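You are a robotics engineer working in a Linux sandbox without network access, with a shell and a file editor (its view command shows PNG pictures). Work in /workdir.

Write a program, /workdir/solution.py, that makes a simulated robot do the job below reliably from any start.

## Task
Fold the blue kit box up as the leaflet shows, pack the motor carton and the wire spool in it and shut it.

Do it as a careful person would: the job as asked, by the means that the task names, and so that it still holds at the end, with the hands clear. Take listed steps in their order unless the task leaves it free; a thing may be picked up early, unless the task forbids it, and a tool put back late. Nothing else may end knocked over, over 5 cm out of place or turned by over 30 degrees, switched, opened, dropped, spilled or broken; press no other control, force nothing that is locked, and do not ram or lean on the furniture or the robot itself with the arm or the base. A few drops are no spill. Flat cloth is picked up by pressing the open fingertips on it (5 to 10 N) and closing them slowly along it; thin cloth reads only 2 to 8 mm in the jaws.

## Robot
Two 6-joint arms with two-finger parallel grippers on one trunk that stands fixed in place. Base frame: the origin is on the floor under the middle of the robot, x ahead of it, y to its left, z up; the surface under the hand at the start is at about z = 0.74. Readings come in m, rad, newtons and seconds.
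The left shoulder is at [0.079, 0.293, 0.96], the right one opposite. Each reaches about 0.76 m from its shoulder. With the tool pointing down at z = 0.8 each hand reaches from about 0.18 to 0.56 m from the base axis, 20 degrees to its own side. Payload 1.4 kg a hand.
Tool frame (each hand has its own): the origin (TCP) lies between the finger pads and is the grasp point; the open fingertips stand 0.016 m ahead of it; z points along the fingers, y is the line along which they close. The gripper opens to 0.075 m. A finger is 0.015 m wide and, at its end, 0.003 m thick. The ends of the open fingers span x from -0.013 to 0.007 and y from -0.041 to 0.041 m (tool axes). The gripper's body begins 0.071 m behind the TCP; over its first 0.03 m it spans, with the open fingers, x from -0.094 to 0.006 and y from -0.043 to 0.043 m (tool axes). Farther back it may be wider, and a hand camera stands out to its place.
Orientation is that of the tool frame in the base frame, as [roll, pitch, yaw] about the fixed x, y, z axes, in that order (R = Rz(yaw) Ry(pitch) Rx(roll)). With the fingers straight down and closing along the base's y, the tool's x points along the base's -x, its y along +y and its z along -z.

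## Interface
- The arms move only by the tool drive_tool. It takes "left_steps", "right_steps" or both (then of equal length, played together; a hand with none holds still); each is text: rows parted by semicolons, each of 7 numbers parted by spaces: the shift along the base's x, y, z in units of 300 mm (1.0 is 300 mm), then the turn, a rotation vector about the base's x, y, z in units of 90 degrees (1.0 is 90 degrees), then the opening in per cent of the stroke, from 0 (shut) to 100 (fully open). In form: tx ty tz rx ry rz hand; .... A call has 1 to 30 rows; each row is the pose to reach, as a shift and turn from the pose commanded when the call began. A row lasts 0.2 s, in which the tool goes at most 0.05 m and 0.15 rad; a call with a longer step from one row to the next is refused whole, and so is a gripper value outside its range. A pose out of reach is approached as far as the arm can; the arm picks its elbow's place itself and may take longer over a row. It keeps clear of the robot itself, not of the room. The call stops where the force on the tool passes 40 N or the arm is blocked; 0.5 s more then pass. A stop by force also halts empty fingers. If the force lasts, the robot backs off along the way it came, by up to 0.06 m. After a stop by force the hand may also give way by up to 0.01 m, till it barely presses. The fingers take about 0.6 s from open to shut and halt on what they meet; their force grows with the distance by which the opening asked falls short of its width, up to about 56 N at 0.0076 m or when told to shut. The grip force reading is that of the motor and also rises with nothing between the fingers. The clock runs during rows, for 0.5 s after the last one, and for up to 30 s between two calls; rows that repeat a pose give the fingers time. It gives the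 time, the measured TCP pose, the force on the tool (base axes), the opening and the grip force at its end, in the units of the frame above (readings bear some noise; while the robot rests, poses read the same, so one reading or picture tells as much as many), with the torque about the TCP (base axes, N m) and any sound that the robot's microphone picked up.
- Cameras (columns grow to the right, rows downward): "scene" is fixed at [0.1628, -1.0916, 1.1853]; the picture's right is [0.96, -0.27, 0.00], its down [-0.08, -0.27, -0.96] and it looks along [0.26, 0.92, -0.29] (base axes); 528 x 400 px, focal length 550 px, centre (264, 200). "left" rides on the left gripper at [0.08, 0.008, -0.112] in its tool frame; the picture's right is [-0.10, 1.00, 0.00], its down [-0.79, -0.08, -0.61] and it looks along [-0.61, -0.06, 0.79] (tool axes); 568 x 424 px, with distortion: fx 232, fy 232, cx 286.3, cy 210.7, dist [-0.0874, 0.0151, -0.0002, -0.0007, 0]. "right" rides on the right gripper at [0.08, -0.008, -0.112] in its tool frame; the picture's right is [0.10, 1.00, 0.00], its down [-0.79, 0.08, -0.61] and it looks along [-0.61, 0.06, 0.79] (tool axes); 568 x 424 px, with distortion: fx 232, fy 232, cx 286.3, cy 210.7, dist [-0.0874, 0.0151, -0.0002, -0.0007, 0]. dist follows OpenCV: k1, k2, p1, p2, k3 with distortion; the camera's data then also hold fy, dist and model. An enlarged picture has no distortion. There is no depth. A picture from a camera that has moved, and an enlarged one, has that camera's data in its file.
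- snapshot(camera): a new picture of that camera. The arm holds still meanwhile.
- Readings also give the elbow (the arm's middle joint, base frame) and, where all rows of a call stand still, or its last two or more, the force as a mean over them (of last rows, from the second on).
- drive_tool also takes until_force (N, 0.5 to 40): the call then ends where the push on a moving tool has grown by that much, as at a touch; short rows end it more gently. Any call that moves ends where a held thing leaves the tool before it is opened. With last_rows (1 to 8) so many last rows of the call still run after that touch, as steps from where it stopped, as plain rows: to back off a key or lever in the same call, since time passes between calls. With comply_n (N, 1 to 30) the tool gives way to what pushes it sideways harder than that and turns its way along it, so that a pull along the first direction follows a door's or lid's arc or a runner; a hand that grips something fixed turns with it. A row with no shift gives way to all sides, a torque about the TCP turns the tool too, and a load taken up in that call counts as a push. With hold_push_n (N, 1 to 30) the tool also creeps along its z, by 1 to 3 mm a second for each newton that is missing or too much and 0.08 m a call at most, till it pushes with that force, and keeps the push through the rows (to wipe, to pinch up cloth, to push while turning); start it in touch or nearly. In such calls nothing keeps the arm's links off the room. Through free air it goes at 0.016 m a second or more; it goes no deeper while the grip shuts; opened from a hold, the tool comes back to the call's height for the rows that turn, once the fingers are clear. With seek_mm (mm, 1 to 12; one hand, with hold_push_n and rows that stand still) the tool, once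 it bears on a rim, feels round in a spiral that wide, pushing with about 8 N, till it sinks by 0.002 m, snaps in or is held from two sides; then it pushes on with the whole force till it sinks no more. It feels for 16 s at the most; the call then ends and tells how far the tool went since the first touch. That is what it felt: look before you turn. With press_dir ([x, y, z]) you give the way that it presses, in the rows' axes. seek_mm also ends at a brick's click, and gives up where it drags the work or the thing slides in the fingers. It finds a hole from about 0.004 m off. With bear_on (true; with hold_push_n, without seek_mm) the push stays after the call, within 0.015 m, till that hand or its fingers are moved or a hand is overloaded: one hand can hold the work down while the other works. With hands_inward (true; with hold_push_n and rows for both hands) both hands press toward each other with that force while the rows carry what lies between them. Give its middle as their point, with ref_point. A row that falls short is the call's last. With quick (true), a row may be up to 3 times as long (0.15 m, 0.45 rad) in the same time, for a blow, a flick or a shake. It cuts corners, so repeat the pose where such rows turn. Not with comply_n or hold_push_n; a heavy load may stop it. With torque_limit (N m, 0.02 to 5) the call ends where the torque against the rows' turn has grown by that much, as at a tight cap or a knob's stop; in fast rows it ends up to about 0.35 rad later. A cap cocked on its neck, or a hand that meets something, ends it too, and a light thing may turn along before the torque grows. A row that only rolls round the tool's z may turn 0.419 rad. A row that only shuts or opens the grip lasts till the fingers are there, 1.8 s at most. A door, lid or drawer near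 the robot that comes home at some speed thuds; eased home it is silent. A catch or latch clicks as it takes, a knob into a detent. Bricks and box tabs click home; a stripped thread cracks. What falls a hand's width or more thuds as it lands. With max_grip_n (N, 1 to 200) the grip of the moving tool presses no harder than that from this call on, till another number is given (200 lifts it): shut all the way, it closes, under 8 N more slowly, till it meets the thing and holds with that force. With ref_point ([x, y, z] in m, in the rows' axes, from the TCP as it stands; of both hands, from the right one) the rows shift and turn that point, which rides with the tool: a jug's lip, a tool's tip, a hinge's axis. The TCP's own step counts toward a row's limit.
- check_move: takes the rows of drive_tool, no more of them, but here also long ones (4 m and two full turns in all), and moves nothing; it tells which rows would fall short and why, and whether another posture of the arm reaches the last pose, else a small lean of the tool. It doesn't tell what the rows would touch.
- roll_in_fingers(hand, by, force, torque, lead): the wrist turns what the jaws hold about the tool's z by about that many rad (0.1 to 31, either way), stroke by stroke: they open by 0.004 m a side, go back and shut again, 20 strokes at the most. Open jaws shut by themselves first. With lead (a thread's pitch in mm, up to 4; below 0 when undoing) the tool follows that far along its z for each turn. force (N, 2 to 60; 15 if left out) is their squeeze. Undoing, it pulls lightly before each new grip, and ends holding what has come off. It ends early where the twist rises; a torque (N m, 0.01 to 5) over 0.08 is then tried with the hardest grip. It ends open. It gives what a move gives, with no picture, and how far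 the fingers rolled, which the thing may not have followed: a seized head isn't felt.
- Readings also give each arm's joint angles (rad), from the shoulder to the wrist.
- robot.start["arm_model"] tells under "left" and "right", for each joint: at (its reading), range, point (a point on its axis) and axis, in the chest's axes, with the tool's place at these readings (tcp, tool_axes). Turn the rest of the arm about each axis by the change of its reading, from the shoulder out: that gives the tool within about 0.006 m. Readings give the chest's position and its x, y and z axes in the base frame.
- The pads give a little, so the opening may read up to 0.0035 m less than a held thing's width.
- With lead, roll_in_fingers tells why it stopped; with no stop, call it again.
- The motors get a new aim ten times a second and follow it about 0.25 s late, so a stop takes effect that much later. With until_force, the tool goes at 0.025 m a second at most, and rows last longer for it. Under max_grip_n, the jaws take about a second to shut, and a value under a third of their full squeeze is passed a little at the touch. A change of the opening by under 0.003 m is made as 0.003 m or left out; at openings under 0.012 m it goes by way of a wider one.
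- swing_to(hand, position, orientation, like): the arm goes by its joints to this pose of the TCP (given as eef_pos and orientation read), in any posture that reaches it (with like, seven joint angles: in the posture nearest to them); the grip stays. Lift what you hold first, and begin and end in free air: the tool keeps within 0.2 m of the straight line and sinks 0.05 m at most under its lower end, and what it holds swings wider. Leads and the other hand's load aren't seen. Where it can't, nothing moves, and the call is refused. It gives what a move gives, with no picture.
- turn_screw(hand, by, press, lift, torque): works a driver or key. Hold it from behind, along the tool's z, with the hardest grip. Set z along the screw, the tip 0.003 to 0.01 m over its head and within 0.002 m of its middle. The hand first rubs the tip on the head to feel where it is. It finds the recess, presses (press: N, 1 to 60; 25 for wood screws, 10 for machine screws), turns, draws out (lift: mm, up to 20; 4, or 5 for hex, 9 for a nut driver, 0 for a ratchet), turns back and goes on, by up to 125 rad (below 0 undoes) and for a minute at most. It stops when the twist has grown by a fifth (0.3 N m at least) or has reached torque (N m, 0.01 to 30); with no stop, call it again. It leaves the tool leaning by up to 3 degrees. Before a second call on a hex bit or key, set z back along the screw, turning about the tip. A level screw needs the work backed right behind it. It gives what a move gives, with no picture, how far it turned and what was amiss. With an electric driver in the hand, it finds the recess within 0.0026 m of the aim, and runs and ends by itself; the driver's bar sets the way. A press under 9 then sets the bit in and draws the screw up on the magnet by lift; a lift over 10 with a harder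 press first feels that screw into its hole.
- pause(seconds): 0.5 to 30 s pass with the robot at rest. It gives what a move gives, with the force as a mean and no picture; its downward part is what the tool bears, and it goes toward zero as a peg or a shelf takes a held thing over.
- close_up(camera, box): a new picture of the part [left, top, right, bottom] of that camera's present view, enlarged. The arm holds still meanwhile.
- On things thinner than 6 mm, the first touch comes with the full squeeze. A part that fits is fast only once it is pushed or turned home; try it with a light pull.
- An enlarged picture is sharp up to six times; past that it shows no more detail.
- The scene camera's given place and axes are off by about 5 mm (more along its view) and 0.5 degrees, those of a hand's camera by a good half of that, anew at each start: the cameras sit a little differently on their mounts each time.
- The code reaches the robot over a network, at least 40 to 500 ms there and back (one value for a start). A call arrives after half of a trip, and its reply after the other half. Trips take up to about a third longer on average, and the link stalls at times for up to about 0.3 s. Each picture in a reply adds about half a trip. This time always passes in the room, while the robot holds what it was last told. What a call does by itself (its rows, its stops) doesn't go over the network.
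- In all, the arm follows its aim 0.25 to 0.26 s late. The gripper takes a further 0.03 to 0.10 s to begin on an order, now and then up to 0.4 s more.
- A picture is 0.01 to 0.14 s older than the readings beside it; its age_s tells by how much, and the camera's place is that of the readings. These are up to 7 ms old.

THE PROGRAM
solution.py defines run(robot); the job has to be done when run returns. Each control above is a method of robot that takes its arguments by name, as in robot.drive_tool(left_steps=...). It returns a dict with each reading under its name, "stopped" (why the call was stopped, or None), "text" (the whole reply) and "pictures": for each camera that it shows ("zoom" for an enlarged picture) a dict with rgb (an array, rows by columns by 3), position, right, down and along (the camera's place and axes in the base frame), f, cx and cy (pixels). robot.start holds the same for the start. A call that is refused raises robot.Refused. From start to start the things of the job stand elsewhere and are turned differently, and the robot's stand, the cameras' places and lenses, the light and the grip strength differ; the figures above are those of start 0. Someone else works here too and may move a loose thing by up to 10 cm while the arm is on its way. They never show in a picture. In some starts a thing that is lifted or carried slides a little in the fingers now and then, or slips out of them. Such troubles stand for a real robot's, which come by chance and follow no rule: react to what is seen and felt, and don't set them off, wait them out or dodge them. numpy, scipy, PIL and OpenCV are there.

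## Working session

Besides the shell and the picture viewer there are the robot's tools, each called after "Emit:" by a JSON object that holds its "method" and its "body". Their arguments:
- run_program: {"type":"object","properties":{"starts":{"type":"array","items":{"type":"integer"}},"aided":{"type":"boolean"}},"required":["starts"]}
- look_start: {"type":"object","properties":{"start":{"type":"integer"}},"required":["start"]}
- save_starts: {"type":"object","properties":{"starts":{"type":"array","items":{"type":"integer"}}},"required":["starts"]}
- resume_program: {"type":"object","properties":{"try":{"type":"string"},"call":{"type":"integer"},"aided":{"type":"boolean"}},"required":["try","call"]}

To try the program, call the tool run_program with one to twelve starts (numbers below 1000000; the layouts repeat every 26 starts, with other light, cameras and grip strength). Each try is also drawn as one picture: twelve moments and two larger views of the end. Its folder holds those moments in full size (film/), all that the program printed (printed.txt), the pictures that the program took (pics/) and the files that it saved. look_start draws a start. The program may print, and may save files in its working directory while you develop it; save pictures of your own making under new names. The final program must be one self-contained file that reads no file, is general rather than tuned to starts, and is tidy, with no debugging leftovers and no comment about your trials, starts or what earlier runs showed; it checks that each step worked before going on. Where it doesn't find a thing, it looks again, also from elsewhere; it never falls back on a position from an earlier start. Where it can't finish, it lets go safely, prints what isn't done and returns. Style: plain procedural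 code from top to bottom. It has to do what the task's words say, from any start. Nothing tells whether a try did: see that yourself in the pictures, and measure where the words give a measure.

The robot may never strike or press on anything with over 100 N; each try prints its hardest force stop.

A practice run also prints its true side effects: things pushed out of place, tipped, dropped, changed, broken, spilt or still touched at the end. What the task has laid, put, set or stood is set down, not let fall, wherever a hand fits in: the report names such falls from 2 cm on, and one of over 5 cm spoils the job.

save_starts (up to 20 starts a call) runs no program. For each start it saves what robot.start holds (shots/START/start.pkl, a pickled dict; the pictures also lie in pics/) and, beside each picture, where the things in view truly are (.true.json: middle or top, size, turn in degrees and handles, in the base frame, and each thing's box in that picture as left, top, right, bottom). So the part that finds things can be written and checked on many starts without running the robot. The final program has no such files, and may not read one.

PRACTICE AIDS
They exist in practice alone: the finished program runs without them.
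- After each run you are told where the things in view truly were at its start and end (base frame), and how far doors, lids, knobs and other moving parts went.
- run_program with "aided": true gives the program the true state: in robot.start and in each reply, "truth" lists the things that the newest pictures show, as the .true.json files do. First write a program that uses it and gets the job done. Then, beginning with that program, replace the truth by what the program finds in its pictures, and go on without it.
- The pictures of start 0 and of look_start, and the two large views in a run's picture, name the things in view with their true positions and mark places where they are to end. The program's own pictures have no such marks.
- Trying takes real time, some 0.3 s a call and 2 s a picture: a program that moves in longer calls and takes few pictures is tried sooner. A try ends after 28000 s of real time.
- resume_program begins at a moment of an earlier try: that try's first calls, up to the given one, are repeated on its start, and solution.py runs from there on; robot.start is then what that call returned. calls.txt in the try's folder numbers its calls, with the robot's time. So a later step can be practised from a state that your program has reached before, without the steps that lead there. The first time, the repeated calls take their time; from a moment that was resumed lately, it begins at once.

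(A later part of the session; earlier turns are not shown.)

View /tmp/m.png

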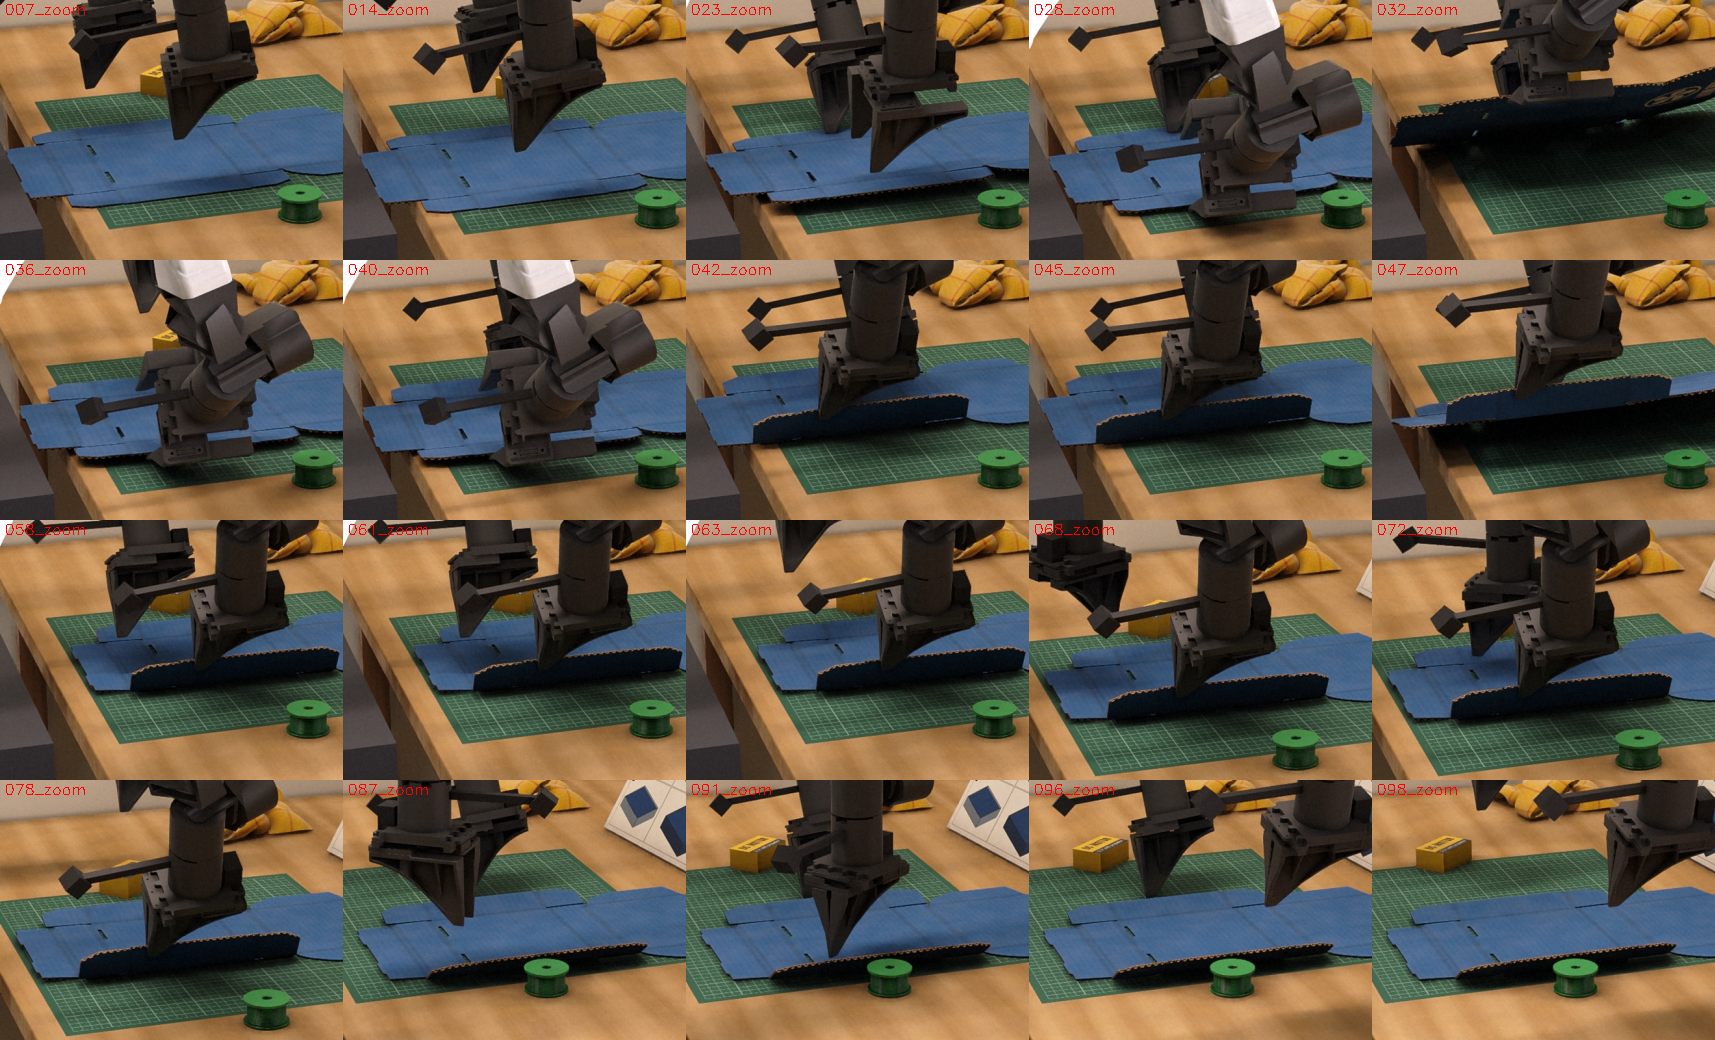

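```bash
cd /workdir; ls; ls dev; wc -l dev/*.py; cat dev/mk.sh; cat dev/lib0.py dev/kin.py
```

```text
dev
pics
runs
shots
solution.py
start0
cal1.py
cal2.py
cal3.py
e1.py
e10.py
e11.py
e12.py
e13.py
e14.py
e15.py
e16.py
e17.py
e18.py
e2.py
e3.py
e4.py
e5.py
e6.py
e7.py
e8.py
e9.py
kin.py
lib0.py
lib1.py
mk.sh
mont.py
vis.py
   20 dev/cal1.py
   27 dev/cal2.py
   18 dev/cal3.py
    8 dev/e1.py
   15 dev/e10.py
   17 dev/e11.py
   23 dev/e12.py
   25 dev/e13.py
   28 dev/e14.py
   35 dev/e15.py
   19 dev/e16.py
   19 dev/e17.py
   52 dev/e18.py
    5 dev/e2.py
   18 dev/e3.py
   19 dev/e4.py
   18 dev/e5.py
   18 dev/e6.py
   21 dev/e7.py
   21 dev/e8.py
   18 dev/e9.py
   31 dev/kin.py
   51 dev/lib0.py
   79 dev/lib1.py
   14 dev/mont.py
  157 dev/vis.py
  776 total
cd /workdir; cat dev/lib0.py dev/kin.py dev/vis.py dev/lib1.py dev/$1.py > solution.py
import numpy as np, pickle, time
from scipy.spatial.transform import Rotation as Rot
np.set_printoptions(precision=4, suppress=True, linewidth=200)
DOWN = np.diag([-1.0, 1.0, -1.0])
def rz(a): return Rot.from_euler('z', a, degrees=True).as_matrix()
def ry(a): return Rot.from_euler('y', a, degrees=True).as_matrix()
def rx(a): return Rot.from_euler('x', a, degrees=True).as_matrix()
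class B:
    def __init__(s, robot):
        s.r = robot; s.last = robot.start; s.log=[]
        s.cmd = {h: [np.array(robot.start[h+'_eef_pos']), Rot.from_euler('xyz', robot.start[h+'_orientation']).as_matrix(), robot.start[h+'_finger_gap']/0.075*100] for h in ('left','right')}
    def pose(s,h):
        return np.array(s.last[h+'_eef_pos']), Rot.from_euler('xyz', s.last[h+'_orientation']).as_matrix()
    def path(s, h, wps, step=0.03, astep=0.12):
        p,R,g = s.cmd[h]; out=[]
        for w in wps:
            p1 = p if w[0] is None else np.array(w[0],float); R1 = R if w[1] is None else w[1]; g1 = g if w[2] is None else w[2]
            rv = Rot.from_matrix(R1@R.T).as_rotvec()
            n = max(1,int(np.ceil(max(np.linalg.norm(p1-p)/step, np.linalg.norm(rv)/astep))))
            for i in range(1,n+1):
                out.append((p+(p1-p)*i/n, Rot.from_rotvec(rv*i/n).as_matrix()@R, g+(g1-g)*i/n))
            p,R,g=p1,R1,g1
        return out
    def go(s, left=None, right=None, step=0.03, astep=0.12, hold=0, **kw):
        P = {h: s.path(h,w,step,astep) for h,w in (('left',left),('right',right)) if w is not None}
        n = max(len(v) for v in P.values())+hold
        for h in P: P[h] += [P[h][-1]]*(n-len(P[h]))
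        for i in range(0,n,30):
            a={}
            for h in P:
                p0,R0,_=s.cmd[h]
                a[h+'_steps']=";".join(" ".join("%.5f"%v for v in list((p-p0)/0.3)+list(Rot.from_matrix(R@R0.T).as_rotvec()/(np.pi/2))+[min(100,max(0,g))]) for p,R,g in P[h][i:i+30])
            r=s.r.drive_tool(**a,**kw); s.last=r; s.log.append({k:v for k,v in r.items() if k!='pictures'})
            for h in P: s.cmd[h]=list(P[h][min(i+29,n-1)])
            if r['stopped']:
                print('STOPPED',r['stopped'][:90])
                for h in P: s.cmd[h][:2]=s.pose(h)
                break
            for h in P:
                if h+' hand out of reach' in r['text'] and np.linalg.norm(s.pose(h)[0]-s.cmd[h][0])>0.008: s.cmd[h][:2]=s.pose(h)
        return r
    def show(s,h,tag=''):
        p,R=s.pose(h); pc,Rc,_=s.cmd[h]
        print(tag,h,'t',s.last['time'],'p',p,'err mm',np.round((p-pc)*1e3,1),'deg',np.round(Rot.from_matrix(R@Rc.T).as_rotvec(degrees=True),1),'F',s.last[h+'_force'],'gap',s.last[h+'_finger_gap'],'q',s.last[h+'_joint angles'])
    def zoom_at(s, P, size, cam='scene'):
        c=s.r.start['pictures']['scene'] if not hasattr(s,'sc') else s.sc
        d=np.array(P)-c['position']; z=d@c['along']
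        u=c['cx']+c['f']*(d@c['right'])/z; v=c['cy']+c['f']*(d@c['down'])/z; w=c['f']*size/z/2
        h=w*400/528
        box=[int(max(0,u-w)),int(max(0,v-h)),int(min(528,u+w)),int(min(400,v+h))]
        return s.r.close_up(camera='scene',box=box)
def skew(a): return np.array([[0,-a[2],a[1]],[a[2],0,-a[0]],[-a[1],a[0],0]])
def expm(v):
    t=np.linalg.norm(v)
    if t<1e-12: return np.eye(3)
    K=skew(v/t); return np.eye(3)+np.sin(t)*K+(1-np.cos(t))*K@K
JI=[0,1,3,4,5,6]
class Arm:
    def __init__(s,start,h):
        m=start['arm_model'][h]; c=np.array(start['chest position']); A=np.array(start['chest axes']).T
        s.at=np.array(m['at'])[JI]; s.rng=np.array(m['range'])[JI]
        s.pt=np.array(m['point'])[JI]@A.T+c; s.ax=np.array(m['axis'])[JI]@A.T; s.ax/=np.linalg.norm(s.ax,axis=1)[:,None]
        s.tcp=A@np.array(m['tcp'])+c; s.R=A@Rot.from_matrix(np.array(m['tool_axes']).T).as_matrix()
    def fk(s,q,full=False):
        R=np.eye(3); t=np.zeros(3); pts=[]; axs=[]
        for i in range(6):
            pts.append(R@s.pt[i]+t); axs.append(R@s.ax[i])
            E=expm(s.ax[i]*(q[i]-s.at[i])); t=t+R@(s.pt[i]-E@s.pt[i]); R=R@E
        p=R@s.tcp+t; R=R@s.R
        if full: return p,R,np.array(pts),np.array(axs)
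        return p,R
    def jac(s,q):
        p,R,pts,axs=s.fk(q,True)
        return p,R,np.vstack([np.cross(axs,p-pts).T,axs.T])
    def ik(s,p1,R1,q=None,it=60):
        q=np.array([s.at[0],0.6,1.5,0.8,1.57,0.0]) if q is None else np.array(q)
        for k in range(it):
            p,R,J=s.jac(q); e=np.r_[p1-p,0.2*Rot.from_matrix(R1@R.T).as_rotvec()]; J[3:]*=0.2
            if np.linalg.norm(e)<1e-5: break
            d=J.T@np.linalg.solve(J@J.T+1e-5*np.eye(6),e); d*=min(1,0.4/np.abs(d).max())
            q=np.clip(q+d,s.rng[:,0],s.rng[:,1])
        return q,np.linalg.norm(e)
```

```bash
cd /workdir; cat dev/vis.py dev/lib1.py
```

```text
import cv2
THICK=0.003
def _mirror(poly): return [(u,-v) for u,v in poly][::-1]
def _both(half): return half+_mirror(half)
def make_panels():
    """name: (parent, point on hinge, direction away from hinge, outline in mm, indices of edges that are creases)."""
    P={'base':(None,(0,0),(1,0),_both([(76.5,86.5),(-76.5,86.5)])),
       'front':('base',(-76.5,0),(-1,0),_both([(-76.5,88),(-120,88)])),
       'top':('front',(-120,0),(-1,0),_both([(-120,84),(-126.3,84)])),
       'inner':('top',(-126.3,0),(-1,0),_both([(-126.3,83.7),(-168,81)])),
       'back':('base',(76.5,0),(1,0),_both([(120,86.5),(76.5,86.5)])),
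       'lid':('back',(120,0),(1,0),_both([(263,83),(120,83)])),
       'flap':('lid',(263,0),(1,0),_both([(297.5,65.5),(263,77.2)]))}
    for s,k in ((1,'L'),(-1,'R')):
        f=(lambda p:p) if s>0 else _mirror
        P['side'+k]=('base',(0,s*86.5),(0,s),f([(73.5,86.5),(73.5,129.9),(-73.5,129.9),(-73.5,86.5)]))
        P['fear'+k]=('side'+k,(-73.5,0),(-1,0),f([(-73.5,90.1),(-73.5,127.9),(-110,127.9),(-129.6,117.8),(-129.6,90.1)]))
        P['bear'+k]=('side'+k,(73.5,0),(1,0),f([(123.7,90.1),(123.7,117.8),(104,127.9),(73.5,127.9),(73.5,90.1)]))
        P['wing'+k]=('lid',(0,s*83),(0,s),f([(255.5,83),(242.6,117),(164.5,117),(152,111),(141,104),(133,97.5),(128,90.5),(126,83)]))
    out={}
    for k,(par,pt,d,poly) in P.items():
        poly=np.array(poly,float)/1000; e=np.roll(poly,-1,0)-poly; n=np.c_[e[:,1],-e[:,0]]/np.linalg.norm(e,axis=1)[:,None]
        out[k]=dict(parent=par,pt=np.r_[pt,0]/1000,axis=np.cross(np.r_[d,0],[0,0,1.]),poly=poly,normal=n,off=(n*poly).sum(1))
    return out
PANELS=make_panels(); NAMES=list(PANELS)
SLOTS=[np.array([(-72.8,a),(-67.8,a),(-67.8,b),(-72.8,b)])/1000 for a,b in ((29.3,66.2),(-66.2,-29.3))]
def inside(k,uv):
    p=PANELS[k]; return (uv@p['normal'].T<p['off']).all(1)
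def make_samples(step=0.004):
    S=[]
    for i,k in enumerate(NAMES):
        p=PANELS[k]; loops=[p['poly']]+([s[::-1] for s in SLOTS] if k=='base' else [])
        for li,poly in enumerate(loops):
            for a,b in zip(poly,np.roll(poly,-1,0)):
                L=np.linalg.norm(b-a); t=(b-a)/L; n=max(1,int((L-0.002)/(step if li==0 and L>0.05 else step*0.6)))
                for j in range(n):
                    q=a+t*(0.001+(L-0.002)*(j+0.5)/n)
                    if k=='inner' and q[0]<-0.1675 and 0.027<abs(q[1])<0.068: continue
                    for side in (1,-1): S.append([i,side,q[0],q[1],t[0],t[1],li>0])
    return np.array(S)
SAMPLES=make_samples()
def fold(ang):
    F={}
    for k,p in PANELS.items():
        if p['parent'] is None: F[k]=(np.eye(3),np.zeros(3)); continue
        R,t=F[p['parent']]; E=expm(p['axis']*np.radians(ang.get(k,0.)))
        F[k]=(R@E,t+R@(p['pt']-E@p['pt']))
    return F
def project(cam,X):
    z=np.maximum(X[...,2],1e-3); x=X[...,0]/z; y=X[...,1]/z
    if 'dist' in cam:
        k1,k2,p1,p2,_=cam['dist']; r=np.minimum(x*x+y*y,4); g=1+k1*r+k2*r*r
        x,y=x*g+2*p1*x*y+p2*(r+2*x*x), y*g+p1*(r+2*y*y)+2*p2*x*y
    return np.stack([cam['cx']+cam['f']*x-0.5,cam['cy']+cam['f']*y-0.5],-1)
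def rays(cam,px):
    xy=(np.asarray(px,float)+0.5-[cam['cx'],cam['cy']])/cam['f']
    if 'dist' in cam: xy=cv2.undistortPointsIter(xy.reshape(-1,1,2),np.eye(3),np.array(cam['dist'],float),None,None,(1,12,0)).reshape(xy.shape)
    return np.concatenate([xy,np.ones(xy.shape[:-1]+(1,))],-1)
def cam_axes(cam): return Rot.from_matrix(np.array([cam['right'],cam['down'],cam['along']]).T).as_matrix()
def cast(F,o,d):
    """first hit of rays o+t d on the panels: depth, panel, and whether on a face."""
    best=np.full(len(d),np.inf); who=np.full(len(d),-1); face=np.zeros(len(d),bool)
    for i,k in enumerate(NAMES):
        R,t=F[k]; p=PANELS[k]; oo=R.T@(o-t); dd=d@R
        N=np.vstack([[0,0,1],[0,0,-1],np.c_[p['normal'],np.zeros(len(p['off']))]]); off=np.r_[THICK/2,THICK/2,p['off']]
        den=dd@N.T; den[np.abs(den)<1e-12]=1e-12; tt=(off-N@oo)/den
        ti=np.where(den<0,tt,-np.inf); t0=ti.max(1); t1=np.where(den>0,tt,np.inf).min(1)
        hit=(t0<t1)&(t0>0)&(t0<best); f=ti.argmax(1)<2
        if k=='base':
            q=oo+dd*t0[:,None]
            for s in SLOTS: f&=~((q[:,:2]>s.min(0))&(q[:,:2]<s.max(0))).all(1)
        best[hit]=t0[hit]; who[hit]=i; face[hit]=f[hit]
    return best,who,face
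def blueness(rgb):
    a=rgb.astype('f4'); b=a[...,2]-0.25*a[...,0]-0.75*a[...,1]
    return cv2.GaussianBlur(b,(0,0),0.6), cv2.GaussianBlur(b,(0,0),0.8)/(cv2.GaussianBlur(a[...,2],(0,0),0.8)+12)
def hand_hulls(gap):
    H=[]
    for s in (1,-1):
        g=gap/2
        H.append([(x,s*(g+y),z) for x0,z,th in ((-0.008,0.017,0.003),(-0.034,-0.01,0.007)) for x in (0.007,x0) for y in (0,th) for z in (z,)])
        H.append([(x,s*(g+y),z) for x0,z,th in ((-0.034,-0.01,0.007),(-0.07,-0.045,0.024)) for x in (0.007,x0) for y in (0,th) for z in (z,)])
        H.append([(x,s*(g+y),z) for x in (0.007,-0.095) for y in (-0.001,0.025) for z in (-0.043,-0.066)])
    H.append([(x,y,z) for x in (0.009,-0.095) for y in (-0.045,0.045) for z in (-0.058,-0.085)])
    H.append([(x,y,z) for x in (-0.014,-0.075) for y in (-0.03,0.03) for z in (-0.08,-0.2)])
    return [np.array(h) for h in H]
def hide_mask(cam,hands):
    """hands: list of (R,t,gap,margin) tool->camera"""
    m=np.zeros(cam['rgb'].shape[:2],np.uint8)
    for R,t,gap,mar in hands:
        for h in hand_hulls(gap):
            a,b=h[:,None],h[None]; X=(a+(b-a)*np.linspace(0,1,5)[:,None,None,None]).reshape(-1,3)@R.T+t
            X=X[(X[:,2]>0.01)&(np.hypot(X[:,0],X[:,1])<2*X[:,2])]
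            if len(X)>2:
                c=cv2.convexHull(np.round(project(cam,X)).astype(np.int32)); cv2.fillPoly(m,[c],1); cv2.polylines(m,[c],True,1,2*mar)
    return m
def sample(img,px):
    return cv2.remap(img,px[...,0].astype('f4'),px[...,1].astype('f4'),cv2.INTER_LINEAR,borderMode=cv2.BORDER_REPLICATE)
def edge_points(cam,R,t,ang,hide):
    """R,t: box->camera. visible model edge points where blue meets something else."""
    F=fold(ang); S=SAMPLES; idx=S[:,0].astype(int)
    Rs=np.array([F[k][0] for k in NAMES])[idx]; ts=np.array([F[k][1] for k in NAMES])[idx]
    loc=np.c_[S[:,2:4],S[:,1]*THICK/2]
    P=np.einsum('nij,nj->ni',Rs,loc)+ts; T=np.einsum('nij,nj->ni',Rs[:,:,:2],S[:,4:6]); N=Rs[:,:,2]*S[:,1:2]
    o=-R.T@t; v=o-P; v/=np.linalg.norm(v,axis=1)[:,None]
    X=P@R.T+t; px=project(cam,X); h,w=hide.shape
    ok=((v*N).sum(1)>0.12)&(X[:,2]>0.02)&(np.hypot(X[:,0],X[:,1])<1.9*X[:,2])&(px>3).all(1)&(px<[w-4,h-4]).all(1)
    P,T,px,idx,loc,side=P[ok],T[ok],px[ok],idx[ok],loc[ok],S[ok,1]
    if not ok.any(): return P,px,px,idx,loc
    tp=project(cam,(P+T*0.001)@R.T+t)-px; tp/=np.linalg.norm(tp,axis=1)[:,None]+1e-12
    n=np.c_[-tp[:,1],tp[:,0]]*side[:,None]
    _,w1,f1=cast(F,o,rays(cam,px-1.2*n)@R); _,w2,f2=cast(F,o,rays(cam,px+0.6*n)@R); _,w3,f3=cast(F,o,rays(cam,px+1.6*n)@R)
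    ok=(w1==idx)&f1&~f2&~f3&(hide[np.round(px[:,1]).astype(int),np.round(px[:,0]).astype(int)]==0)
    return P[ok],px[ok],n[ok],idx[ok],loc[ok]
def find_edges(B,Bn,hide,px,n,rng):
    s=np.arange(-rng-2,rng+2.01,0.5); Q=px[:,None]+s[None,:,None]*n[:,None]
    b=sample(B,Q); bn=sample(Bn,Q); hd=sample(hide.astype('f4'),Q)
    g=b[:,2:-6]-b[:,6:-2]; inn=bn[:,:-8]; out=np.minimum(bn[:,8:],bn[:,6:-2])
    rel=g/np.maximum(b[:,:-8],8)
    good=(inn>0.2)&(out<0.6*inn)&(hd[:,8:]+hd[:,:-8]==0)&(g>4)
    peak=np.zeros_like(good); peak[:,1:-1]=(g[:,1:-1]>=g[:,:-2])&(g[:,1:-1]>g[:,2:])
    sc=np.where(good&peak,np.minimum(rel,0.7)/(1+(s[4:-4]/rng)**2),0)
    j=np.clip(sc.argmax(1),1,g.shape[1]-2); i=np.arange(len(j)); ok=sc[i,j]>0.1
    den=g[i,j-1]-2*g[i,j]+g[i,j+1]; d=s[4:-4][j]+0.25*(g[i,j-1]-g[i,j+1])/np.where(den<-1e-6,den,-1e9)
    return d,ok
def chain(k):
    out=[]
    while PANELS[k]['parent']: out.append(k); k=PANELS[k]['parent']
    return out
def fit(cam,R,t,ang,hide,free={},sig=(0.02,0.1),ranges=(24,16,10,6,4,3,2,2),pivot=np.zeros(3)):
    """R,t: box->camera; the prior turns about pivot (box axes)."""
    B,Bn=blueness(cam['rgb']); ang=dict(ang); a0=dict(ang); fr=list(free); acc=np.zeros(6)
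    W=np.r_[[1/sig[0]]*3,[1/sig[1]]*3,[1/np.radians(free[k]) for k in fr]]**2; info={}
    for rng in ranges:
        P,px,n,idx,loc=edge_points(cam,R,t,ang,hide)
        if len(P)<5: break
        d,ok=find_edges(B,Bn,hide,px,n,rng); F=fold(ang)
        G=np.stack([((project(cam,(P+e*1e-4)@R.T+t)-px)*n).sum(1)/1e-4 for e in np.eye(3)],1)
        J=[G,np.cross(P-pivot,G)]
        for k in fr:
            Rk,tk=F[k]; p=PANELS[k]; on=np.array([k in chain(m) for m in NAMES])[idx]
            J.append(((np.cross(Rk@p['axis'],P-(Rk@p['pt']+tk))*G).sum(1)*on)[:,None])
        J=np.hstack(J); cur=np.r_[acc,[np.radians(ang.get(k,0)-a0.get(k,0)) for k in fr]]; x=np.zeros(len(W))
        for it in range(6):
            r=d-J@x; c=max(0.7,rng*0.5*0.7**it); w=ok/(1+(r/c)**2)**2/max(1.0,rng/3)**2
            H=J.T@(J*w[:,None])+np.diag(W); x=np.linalg.solve(H,J.T@(w*d)-W*cur)
        E=expm(x[3:6]); t=t+R@(x[:3]+pivot-E@pivot); R=R@E; acc+=x[:6]
        for k,dx in zip(fr,x[6:]): ang[k]=ang.get(k,0)+np.degrees(dx)
        good=ok&(np.abs(d-J@x)<1.2)
        info=dict(n=len(P),good=int(good.sum()),rms=float(np.sqrt(np.mean((d-J@x)[good]**2))) if good.any() else 9,H=H,px=px,okm=good,idx=idx,res=d-J@x,loc=loc,nrm=n)
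    return R,t,ang,info
def draw(cam,info,hide=None,sc=2):
    im=cv2.cvtColor(cam['rgb'],cv2.COLOR_RGB2BGR)
    if hide is not None: cv2.drawContours(im,cv2.findContours(hide,cv2.RETR_LIST,cv2.CHAIN_APPROX_NONE)[0],-1,(255,0,255),1)
    im=cv2.resize(im,None,fx=sc,fy=sc,interpolation=cv2.INTER_CUBIC)
    for p,g in zip(info.get('px',[]),info.get('okm',[])): cv2.circle(im,tuple(np.round((p+0.5)*sc-0.5).astype(int)),1,(0,255,255) if g else (0,0,255),-1)
    return im
def grav_tau(pts,axs,R):
    com=[(pts[1]+pts[2])/2,(pts[2]+pts[3])/2,pts[4],pts[5]+R[:,2]*0.04]; m=[1.2,1.0,0.6,0.7]; first=[1,2,3,5]
    return np.array([sum(axs[j]@np.cross(c-pts[j],[0,0,-9.8*mm]) for c,mm,f in zip(com,m,first) if f>=j) for j in range(1,5)])
def true_fk(A,x,q):
    p,R,pts,axs=A.fk(q,True); dq=x[:6].copy(); dq[1:5]+=x[18:22]*grav_tau(pts,axs,R)
    p,R=A.fk(q+dq); E=expm(x[15:18])
    return E@(p-A.pt[0])+A.pt[0]+x[12:15],E@R
def mk(dq,cam,base,g): return np.r_[np.radians(dq),np.array(cam[:3])/1e3,np.radians(cam[3:]),np.array(base[:3])/1e3,np.radians(base[3:]),np.array(g)/1e3]
CAL14={'left':mk([0.31,-0.14,0.16,-1.77,1.36,-0.28],[-2.4,-0.6,-1.4,-0.28,-0.16,0.01],[-6.8,-1.2,0.1,-0.18,-0.71,-0.18],[1.3,-0.4,5.6,20.8]),
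 'right':mk([0.06,-0.22,0.5,0.83,-0.64,2.64],[-1.3,1.9,4.6,0.36,0.08,0.01],[7.8,-1.1,0.3,-0.07,-0.59,-0.18],[1,0.8,6.1,11.9])}
SHORT={'left side':'sideL','right side':'sideR','left front ear':'fearL','right front ear':'fearR','left back ear':'bearL','right back ear':'bearR','front wall':'front','wall top':'top','inner wall':'inner','back wall':'back','lid':'lid','left lid wing':'wingL','right lid wing':'wingR'}
TIP=np.array([0,0,0.016])
def frame(z,x):
    z=np.array(z,float); z/=np.linalg.norm(z); x=np.array(x,float); x=x-z*(x@z); x/=np.linalg.norm(x); return np.c_[x,np.cross(z,x),z]
class C(B):
    def __init__(s,robot,cal):
        super().__init__(robot); s.cal=cal; s.A={h:Arm(robot.start,h) for h in cal}; s.out=open('log.txt','w'); s.T={}
        s.upd(robot.start); s.setbox()
    def upd(s,r):
        for t in r.get('truth',[]): s.T[t['name']]=t
    def setbox(s):
        t=s.T['blue kit box']; s.c=np.array(t['centre'][:2]+[0.74]); s.Rb=rz(t['yaw']+90)
    def q(s,h): return np.array(s.last[h+'_joint angles'])[JI]
    def tocmd(s,h,pb,Rb):
        """pb: tip in box mm, Rb: tool axes in box frame"""
        R=s.Rb@Rb; p=s.c+s.Rb@np.array(pb)/1e3-R@TIP; A=s.A[h]; pc,Rc=p,R; q=None
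        for i in range(4):
            q,e=A.ik(pc,Rc,q); pt,Rt=true_fk(A,s.cal[h],q); p0,R0=A.fk(q); pc=p0+p-pt; Rc=R@Rt.T@R0
        if e>1e-3 or np.min(np.minimum(q-A.rng[:,0],A.rng[:,1]-q))<0.03: print('REACH',h,pb,e,q)
        return pc,Rc
    def tip(s,h):
        A=s.A[h]; q=s.q(h); pt,Rt=true_fk(A,s.cal[h],q); p0,R0=A.fk(q); p,R=s.pose(h)
        pt=pt+p-p0; Rt=Rt@R0.T@R
        return s.Rb.T@(pt+Rt@TIP-s.c)*1e3, s.Rb.T@Rt
    def mv(s,left=None,right=None,tag='',**kw):
        W={h:[(*s.tocmd(h,p,R),g) for p,R,g in w] for h,w in (('left',left),('right',right)) if w}
        r=s.go(**W,**kw); s.upd(r)
        for h,w in (('left',left),('right',right)):
            if w:
                p,R=s.tip(h); s.say(tag,h[0],'cmd %.0f %.0f %.0f'%tuple(w[-1][0]),'is %.1f %.1f %.1f'%tuple(p),'F %.0f %.0f %.0f'%tuple(s.Rb.T@r[h+'_force']),'g%.0f'%(r[h+'_finger_gap']*1e3),s.state(),[l for l in r['text'].split('\n') if 'sound' in l or 'click' in l or 'short' in l] or '')
        return r
    def state(s):
        t=s.T['blue kit box']; d=s.Rb.T@(np.array(t['centre'])-s.c)*1e3
        return 'box(%.0f,%.0f,y%.0f,t%.0f) '%(*d[:2],t['yaw']+90,t['tilt'])+' '.join('%s=%.0f'%(SHORT.get(k[13:],k[13:]),t['now']) for k,t in s.T.items() if abs(t.get('now',0))>0.6)
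    def say(s,*a): print(*a,file=s.out,flush=True)
    def see(s,pb=(0,0,20),size=0.35):
        r=s.zoom_at(s.c+s.Rb@np.array(pb)/1e3,size); s.upd(r)
    def snap(s,cam):
        r=s.r.snapshot(camera=cam); s.upd(r); return r
def side_pose(s,theta,gamma=0,u=0,r=14,dn=0,dz=0):
    """tip pose for pinching side s (1 left) at absolute angle theta; base tilted by gamma about the far crease"""
    g=np.radians(gamma); t=np.radians(theta)
    c=np.array([u,-s*86.5+s*173*np.cos(g),1.5+173*np.sin(g)+dz]); e=np.array([0,s*np.cos(t),np.sin(t)]); n=np.array([0,-s*np.sin(t),np.cos(t)])
    return c+r*e+dn*n, frame(-e,[-1,0,0])
def resume(robot):
    st=pickle.load(open('/workdir/shots/14/start.pkl','rb'))
    for k in st:
        if k not in robot.start: robot.start[k]=st[k]
    robot.start['pictures']=st['pictures']
    robot.start['truth']=robot.snapshot(camera='scene')['truth']
    b=C(robot,CAL14)
    for h in b.cmd:
        if b.cmd[h][2]<20: b.cmd[h][2]=0
        b.cmd[h][2]=min(100,b.cmd[h][2])
    return b
HN={1:'left',-1:'right'}
def look(b,tag='',pb=(0,0,30),size=0.4): b.see(pb,size); b.say('==>',tag,b.last['time'],b.state())
def lean(s,t,f=0):
    """tool of the hand on side s, pointing inward by t degrees and forward by f"""
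    return rx(-s*t)@ry(-f)@DOWN
def hold(b,s,u,v,t=17,f=6,d=33):
    R=lean(s,t,f); h=HN[s]
    b.mv(**{h:[([u,v,75],R,0),([u,v,12],R,0)]}); b.mv(**{h:[([u,v,-d],R,0)]},step=0.012)
def unhold(b,s,park=True):
    h=HN[s]; p,R=b.tip(h)
    b.mv(**{h:[([p[0],p[1],15],R,0),([p[0],p[1],85],R,0)]+([([0,s*200,110],lean(s,15),0)] if park else [])})
def finger(s,u,v,z,t,g=100):
    """outer fingertip of hand s at (u,v,z)"""
    R=lean(s,t); return (np.array([u,v,z])-s*R[:,1]*(g*0.375+(1.2 if g else 0)),R,g)
```

```bash
cd /workdir; cat dev/e15.py; echo -------; cat dev/e18.py; echo ------; cat dev/e17.py
```

```text
def lever(b,amax=45):
    RL=frame([0.1,-0.45,-1],[-1,0,0])
    b.mv(left=[([-10,106,80],RL,0)],right=[([0,-180,80],DOWN,100)])
    b.snap('scene')
    for z in (5,-28): b.mv(left=[([-10,106,z],RL,0)],step=0.01)
    t=np.radians(10); pre=20
    def W(u,v,z,tt=t):
        RR=frame([0,np.sin(tt),-np.cos(tt)],[-1,0,0])
        return (np.array([u,v,z])+RR[:,1]*38.7,RR,100)
    def M(*a,**k): b.mv(right=[W(*a)],**k)
    M(0,-155,40); M(0,-145,-6,step=0.008); M(0,-130+pre,-4,step=0.004)
    ws=[W(0,86.5-216.5*np.cos(a)+pre*np.cos(a/2),4+216.5*np.sin(a)-pre*np.sin(a/2)) for a in np.radians(np.arange(15,amax+1,15))]
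    b.mv(right=ws+ws[-1:]+ws[::-1][1:]+[W(0,-150,45)],step=0.145,quick=True)
    b.see((0,-50,45),0.35); b.say(b.state())
def run(robot):
    b=C(robot,CAL14)
    lever(b)
    R=frame([0,np.cos(0.55),-np.sin(0.55)],[-1,0,0])
    def U(v,z): return (np.array([-30,v,z])+R[:,1]*38.7,R,100)
    b.mv(right=[U(-160,60),U(-150,20)]); b.mv(right=[U(-145,-2)],step=0.01); b.mv(right=[U(-100,0)],step=0.01)
    b.see((0,-50,45),0.35); b.say(b.state())
    b.mv(right=[(*side_pose(-1,30,g,u=-30,dn=dn),100) for g,dn in ((10,37),(20,37))])
    b.mv(right=[(*side_pose(-1,27,27,u=-30),0)],hold=3)
    b.see((0,-50,45),0.35); b.say(b.state())
    RL=frame([0.1,-0.45,-1],[-1,0,0])
    b.mv(left=[([-10,115,30],RL,0),([-10,200,120],RL,0)])
    b.mv(right=[(*side_pose(-1,40,12,u=-30),0),(*side_pose(-1,55,0,u=-30,dz=-2),0)])
    b.see((0,-50,45),0.35); b.say(b.state())
    for th in (70,90,105,120,135):
        b.mv(right=[(*side_pose(-1,a,0,u=-30,dz=-2),0) for a in np.linspace(th-25,th,4)[1:]])
        b.see((0,-50,45),0.35); b.say(b.state())
        b.mv(right=[(*side_pose(-1,th-27,0,u=-30,dz=-2),0)])
        b.mv(right=[(*side_pose(-1,th-27,0,u=-30,dz=0),45)],hold=2)
        b.snap('scene'); b.say('==> after',th,b.state())
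        b.mv(right=[(*side_pose(-1,th-27,0,u=-30,dz=-2),0)],hold=2)
-------
def drag(b,goal,yaw):
    b.snap('scene'); b.setbox()
    RL,RR=lean(1,8,8),lean(-1,8,8)
    pl,pr=np.array([-20,108,0.]),np.array([-20,-108,0.])
    b.mv(left=[(pl+[0,0,60],RL,0),(pl+[0,0,12],RL,0)],right=[(pr+[0,0,60],RR,0),(pr+[0,0,12],RR,0)])
    dn=np.array([0,0,-5])
    b.mv(left=[(pl+dn,RL,0)],right=[(pr+dn,RR,0)],step=0.008)
    d=b.Rb.T@(np.r_[goal,0.74]-b.c)*1e3; a=yaw-np.degrees(np.arctan2(b.Rb[1,0],b.Rb[0,0]))
    ts=np.linspace(0,1,11)[1:]
    b.mv(left=[(rz(a*t)@pl+d*t+dn,RL,0) for t in ts],right=[(rz(a*t)@pr+d*t+dn,RR,0) for t in ts])
    b.mv(left=[(rz(a)@pl+d+[0,0,60],RL,0)],right=[(rz(a)@pr+d+[0,0,60],RR,0)])
    look(b,'dragged want %s %s'%(d,yaw)); b.setbox()
def lever(b):
    hold(b,1,-10,108,t=24,d=26)
    pre=20
    def M(*a,**k): b.mv(right=[finger(-1,*a,10)],**k)
    M(-20,-155,40); M(-20,-145,-6,step=0.008); M(-20,-130+pre,-4,step=0.004)
    ws=[finger(-1,-20,86.5-216.5*np.cos(a)+pre*np.cos(a/2),4+216.5*np.sin(a)-pre*np.sin(a/2),10) for a in np.radians([10,21,33,42])]
    b.mv(right=ws+ws[-1:]*5+ws[::-1][1:]+[finger(-1,-20,-150,45,10)],step=0.145,quick=True)
    look(b,'lever')
def ramp(b,s,u):
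    h=HN[s]
    b.mv(**{h:[finger(s,u,s*160,60,58),finger(s,u,s*150,20,58)]}); b.mv(**{h:[finger(s,u,s*145,-2,58)]},step=0.01); b.mv(**{h:[finger(s,u,s*103,0,58)]},step=0.01)
def push_side(b,s,u):
    h=HN[s]
    b.mv(**{h:[finger(s,u,s*v,z,t,g) for v,z,t,g in ((98,6,55,100),(93,16,48,50),(85,27,38,0),(72,32,28,0),(55,30,22,0),(45,19,22,0))]},step=0.012)
    look(b,'pushed'); b.r.pause(seconds=4); look(b,'held')
    b.mv(**{h:[finger(s,u,s*v,z,22,0) for v,z in ((70,32),(105,35),(130,80))]}); look(b,'side')
def ear(b,s,e,amax=150):
    """e=-1 front, +1 back"""
    h=HN[s]; b.snap('scene'); b.setbox()
    def P(a,z,g,r=20):
        d=np.array([e*np.cos(np.radians(a)),-s*np.sin(np.radians(a)),0])
        return (np.array([e*73.5,s*86.5,z])+d*r,frame([0,0,-1],-d),g)
    a0=25 if e<0 else 5
    p,R,g=P(a0,70,55); off=np.array([0,s*10,0])
    b.mv(**{h:[([p[0],s*130,100],lean(s,0),55),([p[0],s*130,100],frame([0,0,-1],[0,s,0]) if e<0 else R,55),(p+off,R,g),(p+off-[0,0,52],R,g)]})
    b.mv(**{h:[P(a0,18,0)]},hold=2); look(b,'ear pinched')
    b.mv(**{h:[P(a,18,0) for a in np.linspace(a0,amax,12)[1:]]},astep=0.14); b.r.pause(seconds=4); look(b,'ear over')
    b.mv(**{h:[P(a,18,0) for a in np.linspace(amax,90,6)[1:]]},astep=0.14)
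    b.mv(**{h:[P(90,18,30)]},hold=2); b.mv(**{h:[P(90,80,30),([0,s*200,110],lean(s,15),0)]}); look(b,'ear')
def run(robot):
    b=C(robot,CAL14)
    drag(b,(0.37,0.03),15); drag(b,(0.38,0.0),0)
    lever(b); ramp(b,-1,-50); look(b,'under')
    b.mv(right=[finger(-1,-50,86.5-190*np.cos(a),190*np.sin(a),58) for a in np.radians([10,20,30,36])]); robot.pause(seconds=3); look(b,'tilted')
    b.mv(right=[finger(-1,-50,86.5-190*np.cos(a),190*np.sin(a),58) for a in np.radians([30,20,10,1])])
    unhold(b,1,False); look(b,'let go'); hold(b,1,0,50); look(b,'held')
    push_side(b,-1,-50)
    unhold(b,1); b.setbox(); hold(b,-1,20,-50); ramp(b,1,-50); push_side(b,1,-50)
    ear(b,1,-1)
    unhold(b,-1); hold(b,1,30,55); ear(b,-1,-1); unhold(b,1); look(b,'end')
------
def run(robot):
    b=resume(robot)
    def to(h,a0,a1,u,r=19): b.mv(**{h:[(*side_pose(-1,a,0,u=u,r=r,dz=-2),0) for a in np.linspace(a0,a1,6)[1:]]})
    def look(tag): b.see((0,-50,45),0.35); b.say('==>',tag,b.last['time'],b.state())
    to('right',55,122,-30); robot.pause(seconds=4); to('right',122,80,-30)
    b.mv(right=[(*side_pose(-1,80,0,u=-30,r=19),45)],hold=2)
    b.mv(right=[(*side_pose(-1,80,0,u=-30,r=70),45),([0,-260,150],DOWN,0)]); look('free'); b.setbox()
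    b.mv(left=[([0,0,130],DOWN,50),(*side_pose(-1,80,0,r=70),50),(*side_pose(-1,80,0,r=19),50)])
    b.mv(left=[(*side_pose(-1,80,0,r=19),0)],hold=2); look('pinched')
    to('left',80,152,0); robot.pause(seconds=5); look('over'); b.say(b.last['left_wrist_torque'])
    to('left',152,90,0); b.mv(left=[(*side_pose(-1,90,0,r=19),45)],hold=2); look('free'); b.say(b.last['left_wrist_torque'])
    b.mv(left=[(*side_pose(-1,90,0,r=70),45),([0,50,100],DOWN,0)]); b.setbox()
    RL=frame([0.1,-0.3,-1],[-1,0,0])
    for z in (5,-35): b.mv(left=[([0,55,z],RL,0)],step=0.01)
    RR=frame([0,0.35,-1],[-1,0,0])
    b.mv(right=[([0,-130,80],RR,0),([0,-100,33],RR,0)])
    for v,z in ((-75,33),(-55,30),(-45,20),(-45,5),(-45,-10),(-45,-25),(-50,-40)):
        b.mv(right=[([0,v,z],RR,0)],step=0.01); look('push')
    b.mv(right=[([0,-70,70],RR,0)],step=0.01); look('free')
```

View /workdir/start0/pics/000_scene.png

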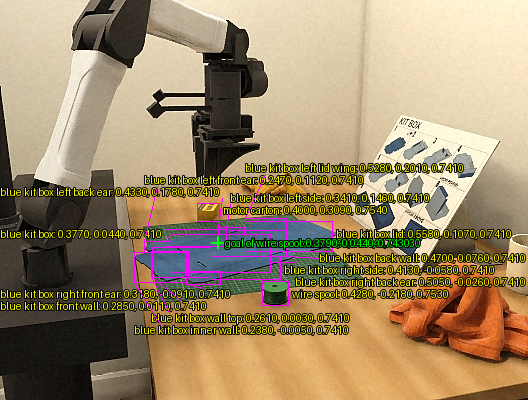

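```bash
cd /workdir; ls runs; ls pics; ls runs/00[1-3]*/pics | head -40; cat shots/14/pics/000_scene.true.json | head -c 3000
```

```text
003_start0
004_start0
005_start1
006_start5
007_start14
007_start40
008_start14
009_start14
010_start14
011_start14
012_start14
013_start14
014_start14
015_start14
016_start14
017_start14
018_start14
019_start14
020_start14
021_start14
022_start14
023_start14
a.png
all_left.png
all_right.png
all_scene.png
flat_raw.png
000_left.json
000_left.png
000_right.json
000_right.png
000_scene.json
000_scene.png
001_zoom.json
001_zoom.png
002_zoom.json
002_zoom.png
003_zoom.json
003_zoom.png
004_zoom.json
004_zoom.png
005_zoom.json
005_zoom.png
006_zoom.json
006_zoom.png
{"time_s": 0.0, "things": [{"name": "blue kit box", "centre": [0.386, -0.01, 0.741], "size": [0.173, 0.153, 0.003], "yaw": -99.0, "tilt": 0, "foot_top_z": [0.74, 0.743], "box": [205, 240, 257, 261]}, {"name": "motor carton", "centre": [0.458, 0.267, 0.754], "size": [0.07, 0.045, 0.028], "yaw": 42.0, "tilt": 0, "foot_top_z": [0.74, 0.768], "box": [220, 214, 240, 227]}, {"name": "blue kit box inside", "top": [0.388, -0.01, 0.743], "size": [0.146, 0.116], "yaw": -99.0}, {"name": "wire spool", "centre": [0.478, -0.206, 0.753], "size": [0.048, 0.048, 0.026], "yaw": -111.0, "tilt": 0, "foot_top_z": [0.74, 0.766], "box": [269, 258, 285, 272]}, {"name": "blue kit box left front ear", "centre": [0.304, 0.112, 0.741], "handles": [[0.282, 0.107, 0.741]], "moves": "turns", "axis": [0.16, 0.99, 0.0], "pivot": [0.331, 0.109, 0.741], "now": -0.0, "shut_open": [90.0, 0.0], "box": [190, 238, 206, 243]}, {"name": "blue kit box left side", "centre": [0.403, 0.097, 0.741], "moves": "turns", "axis": [0.99, -0.16, 0.0], "pivot": [0.4, 0.075, 0.741], "now": 0.0, "shut_open": [90.0, 0.0], "box": [206,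 236, 249, 242]}, {"name": "blue kit box left back ear", "centre": [0.499, 0.081, 0.741], "handles": [[0.516, 0.069, 0.741]], "moves": "turns", "axis": [-0.16, -0.99, 0.0], "pivot": [0.475, 0.086, 0.741], "now": 0.0, "shut_open": [90.0, 0.0], "box": [248, 236, 256, 240]}, {"name": "blue kit box front wall", "centre": [0.289, 0.005, 0.741], "moves": "turns", "axis": [0.16, 0.99, 0.0], "pivot": [0.31, 0.002, 0.741], "now": -0.0, "shut_open": [90.0, 0.0], "box": [193, 242, 209, 262]}, {"name": "blue kit box wall top", "centre": [0.264, 0.009, 0.741], "moves": "turns", "axis": [0.16, 0.99, 0.0], "pivot": [0.268, 0.009, 0.741], "now": -0.0, "shut_open": [90.0, 0.0], "box": [191, 243, 194, 262]}, {"name": "blue kit box inner wall", "centre": [0.24, 0.013, 0.741], "handles": [[0.227, 0.015, 0.741]], "moves": "turns", "axis": [0.16, 0.99, 0.0], "pivot": [0.261, 0.01, 0.741], "now": -0.0, "shut_open": [90.0, 0.0], "box": [178, 243, 192, 263]}, {"name": "blue kit box back wall", "centre": [0.483, -0.026, 0.741], "moves": "turns", "axis": [-0.16, -0.99, 0.0], "pivot": [0.462, -0.022, 0.741], "now": -0.0, "shut_open": [90.0, 0.0], "box": [250, 239, 271, 258]}, {"name": "blue kit box left lid wing", "centre": [0.593, 0.056, 0.741], "handles": [[0.604, 0.065, 0.741]], "moves": "turns", "axis": [0.99, -0.16, 0.0], "pivot": [0.588, 0.041, 0.741], "now": 0.0, "shut_open": [90.0, 0.0], "box": [264, 235, 301, 240]}, {"name": "blue kit box right front ear", "centre": [0.27, -0.101, 0.741], "handles": [[0.25, -0.094, 0.741]], "moves": "turns", "axis": [0.16, 0.99, 0.0], "pivot": [0.296, -0.106, 0.741], "now": -0.0, "shut_open": [90.0, 0.0], "box": [192, 261, 210, 267]}, {"name": "blue kit box right side", "centre": [0.369, -0.117, 0.741], "moves": "turns", "axis": [-0.99, 0.16, 0.0], "pivot":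 [0.372, -0.096, 0.741], "now": 0.0, "shut_open": [90.0, 0.0], "box": [210, 258, 259, 267]}, {"name": "b
```

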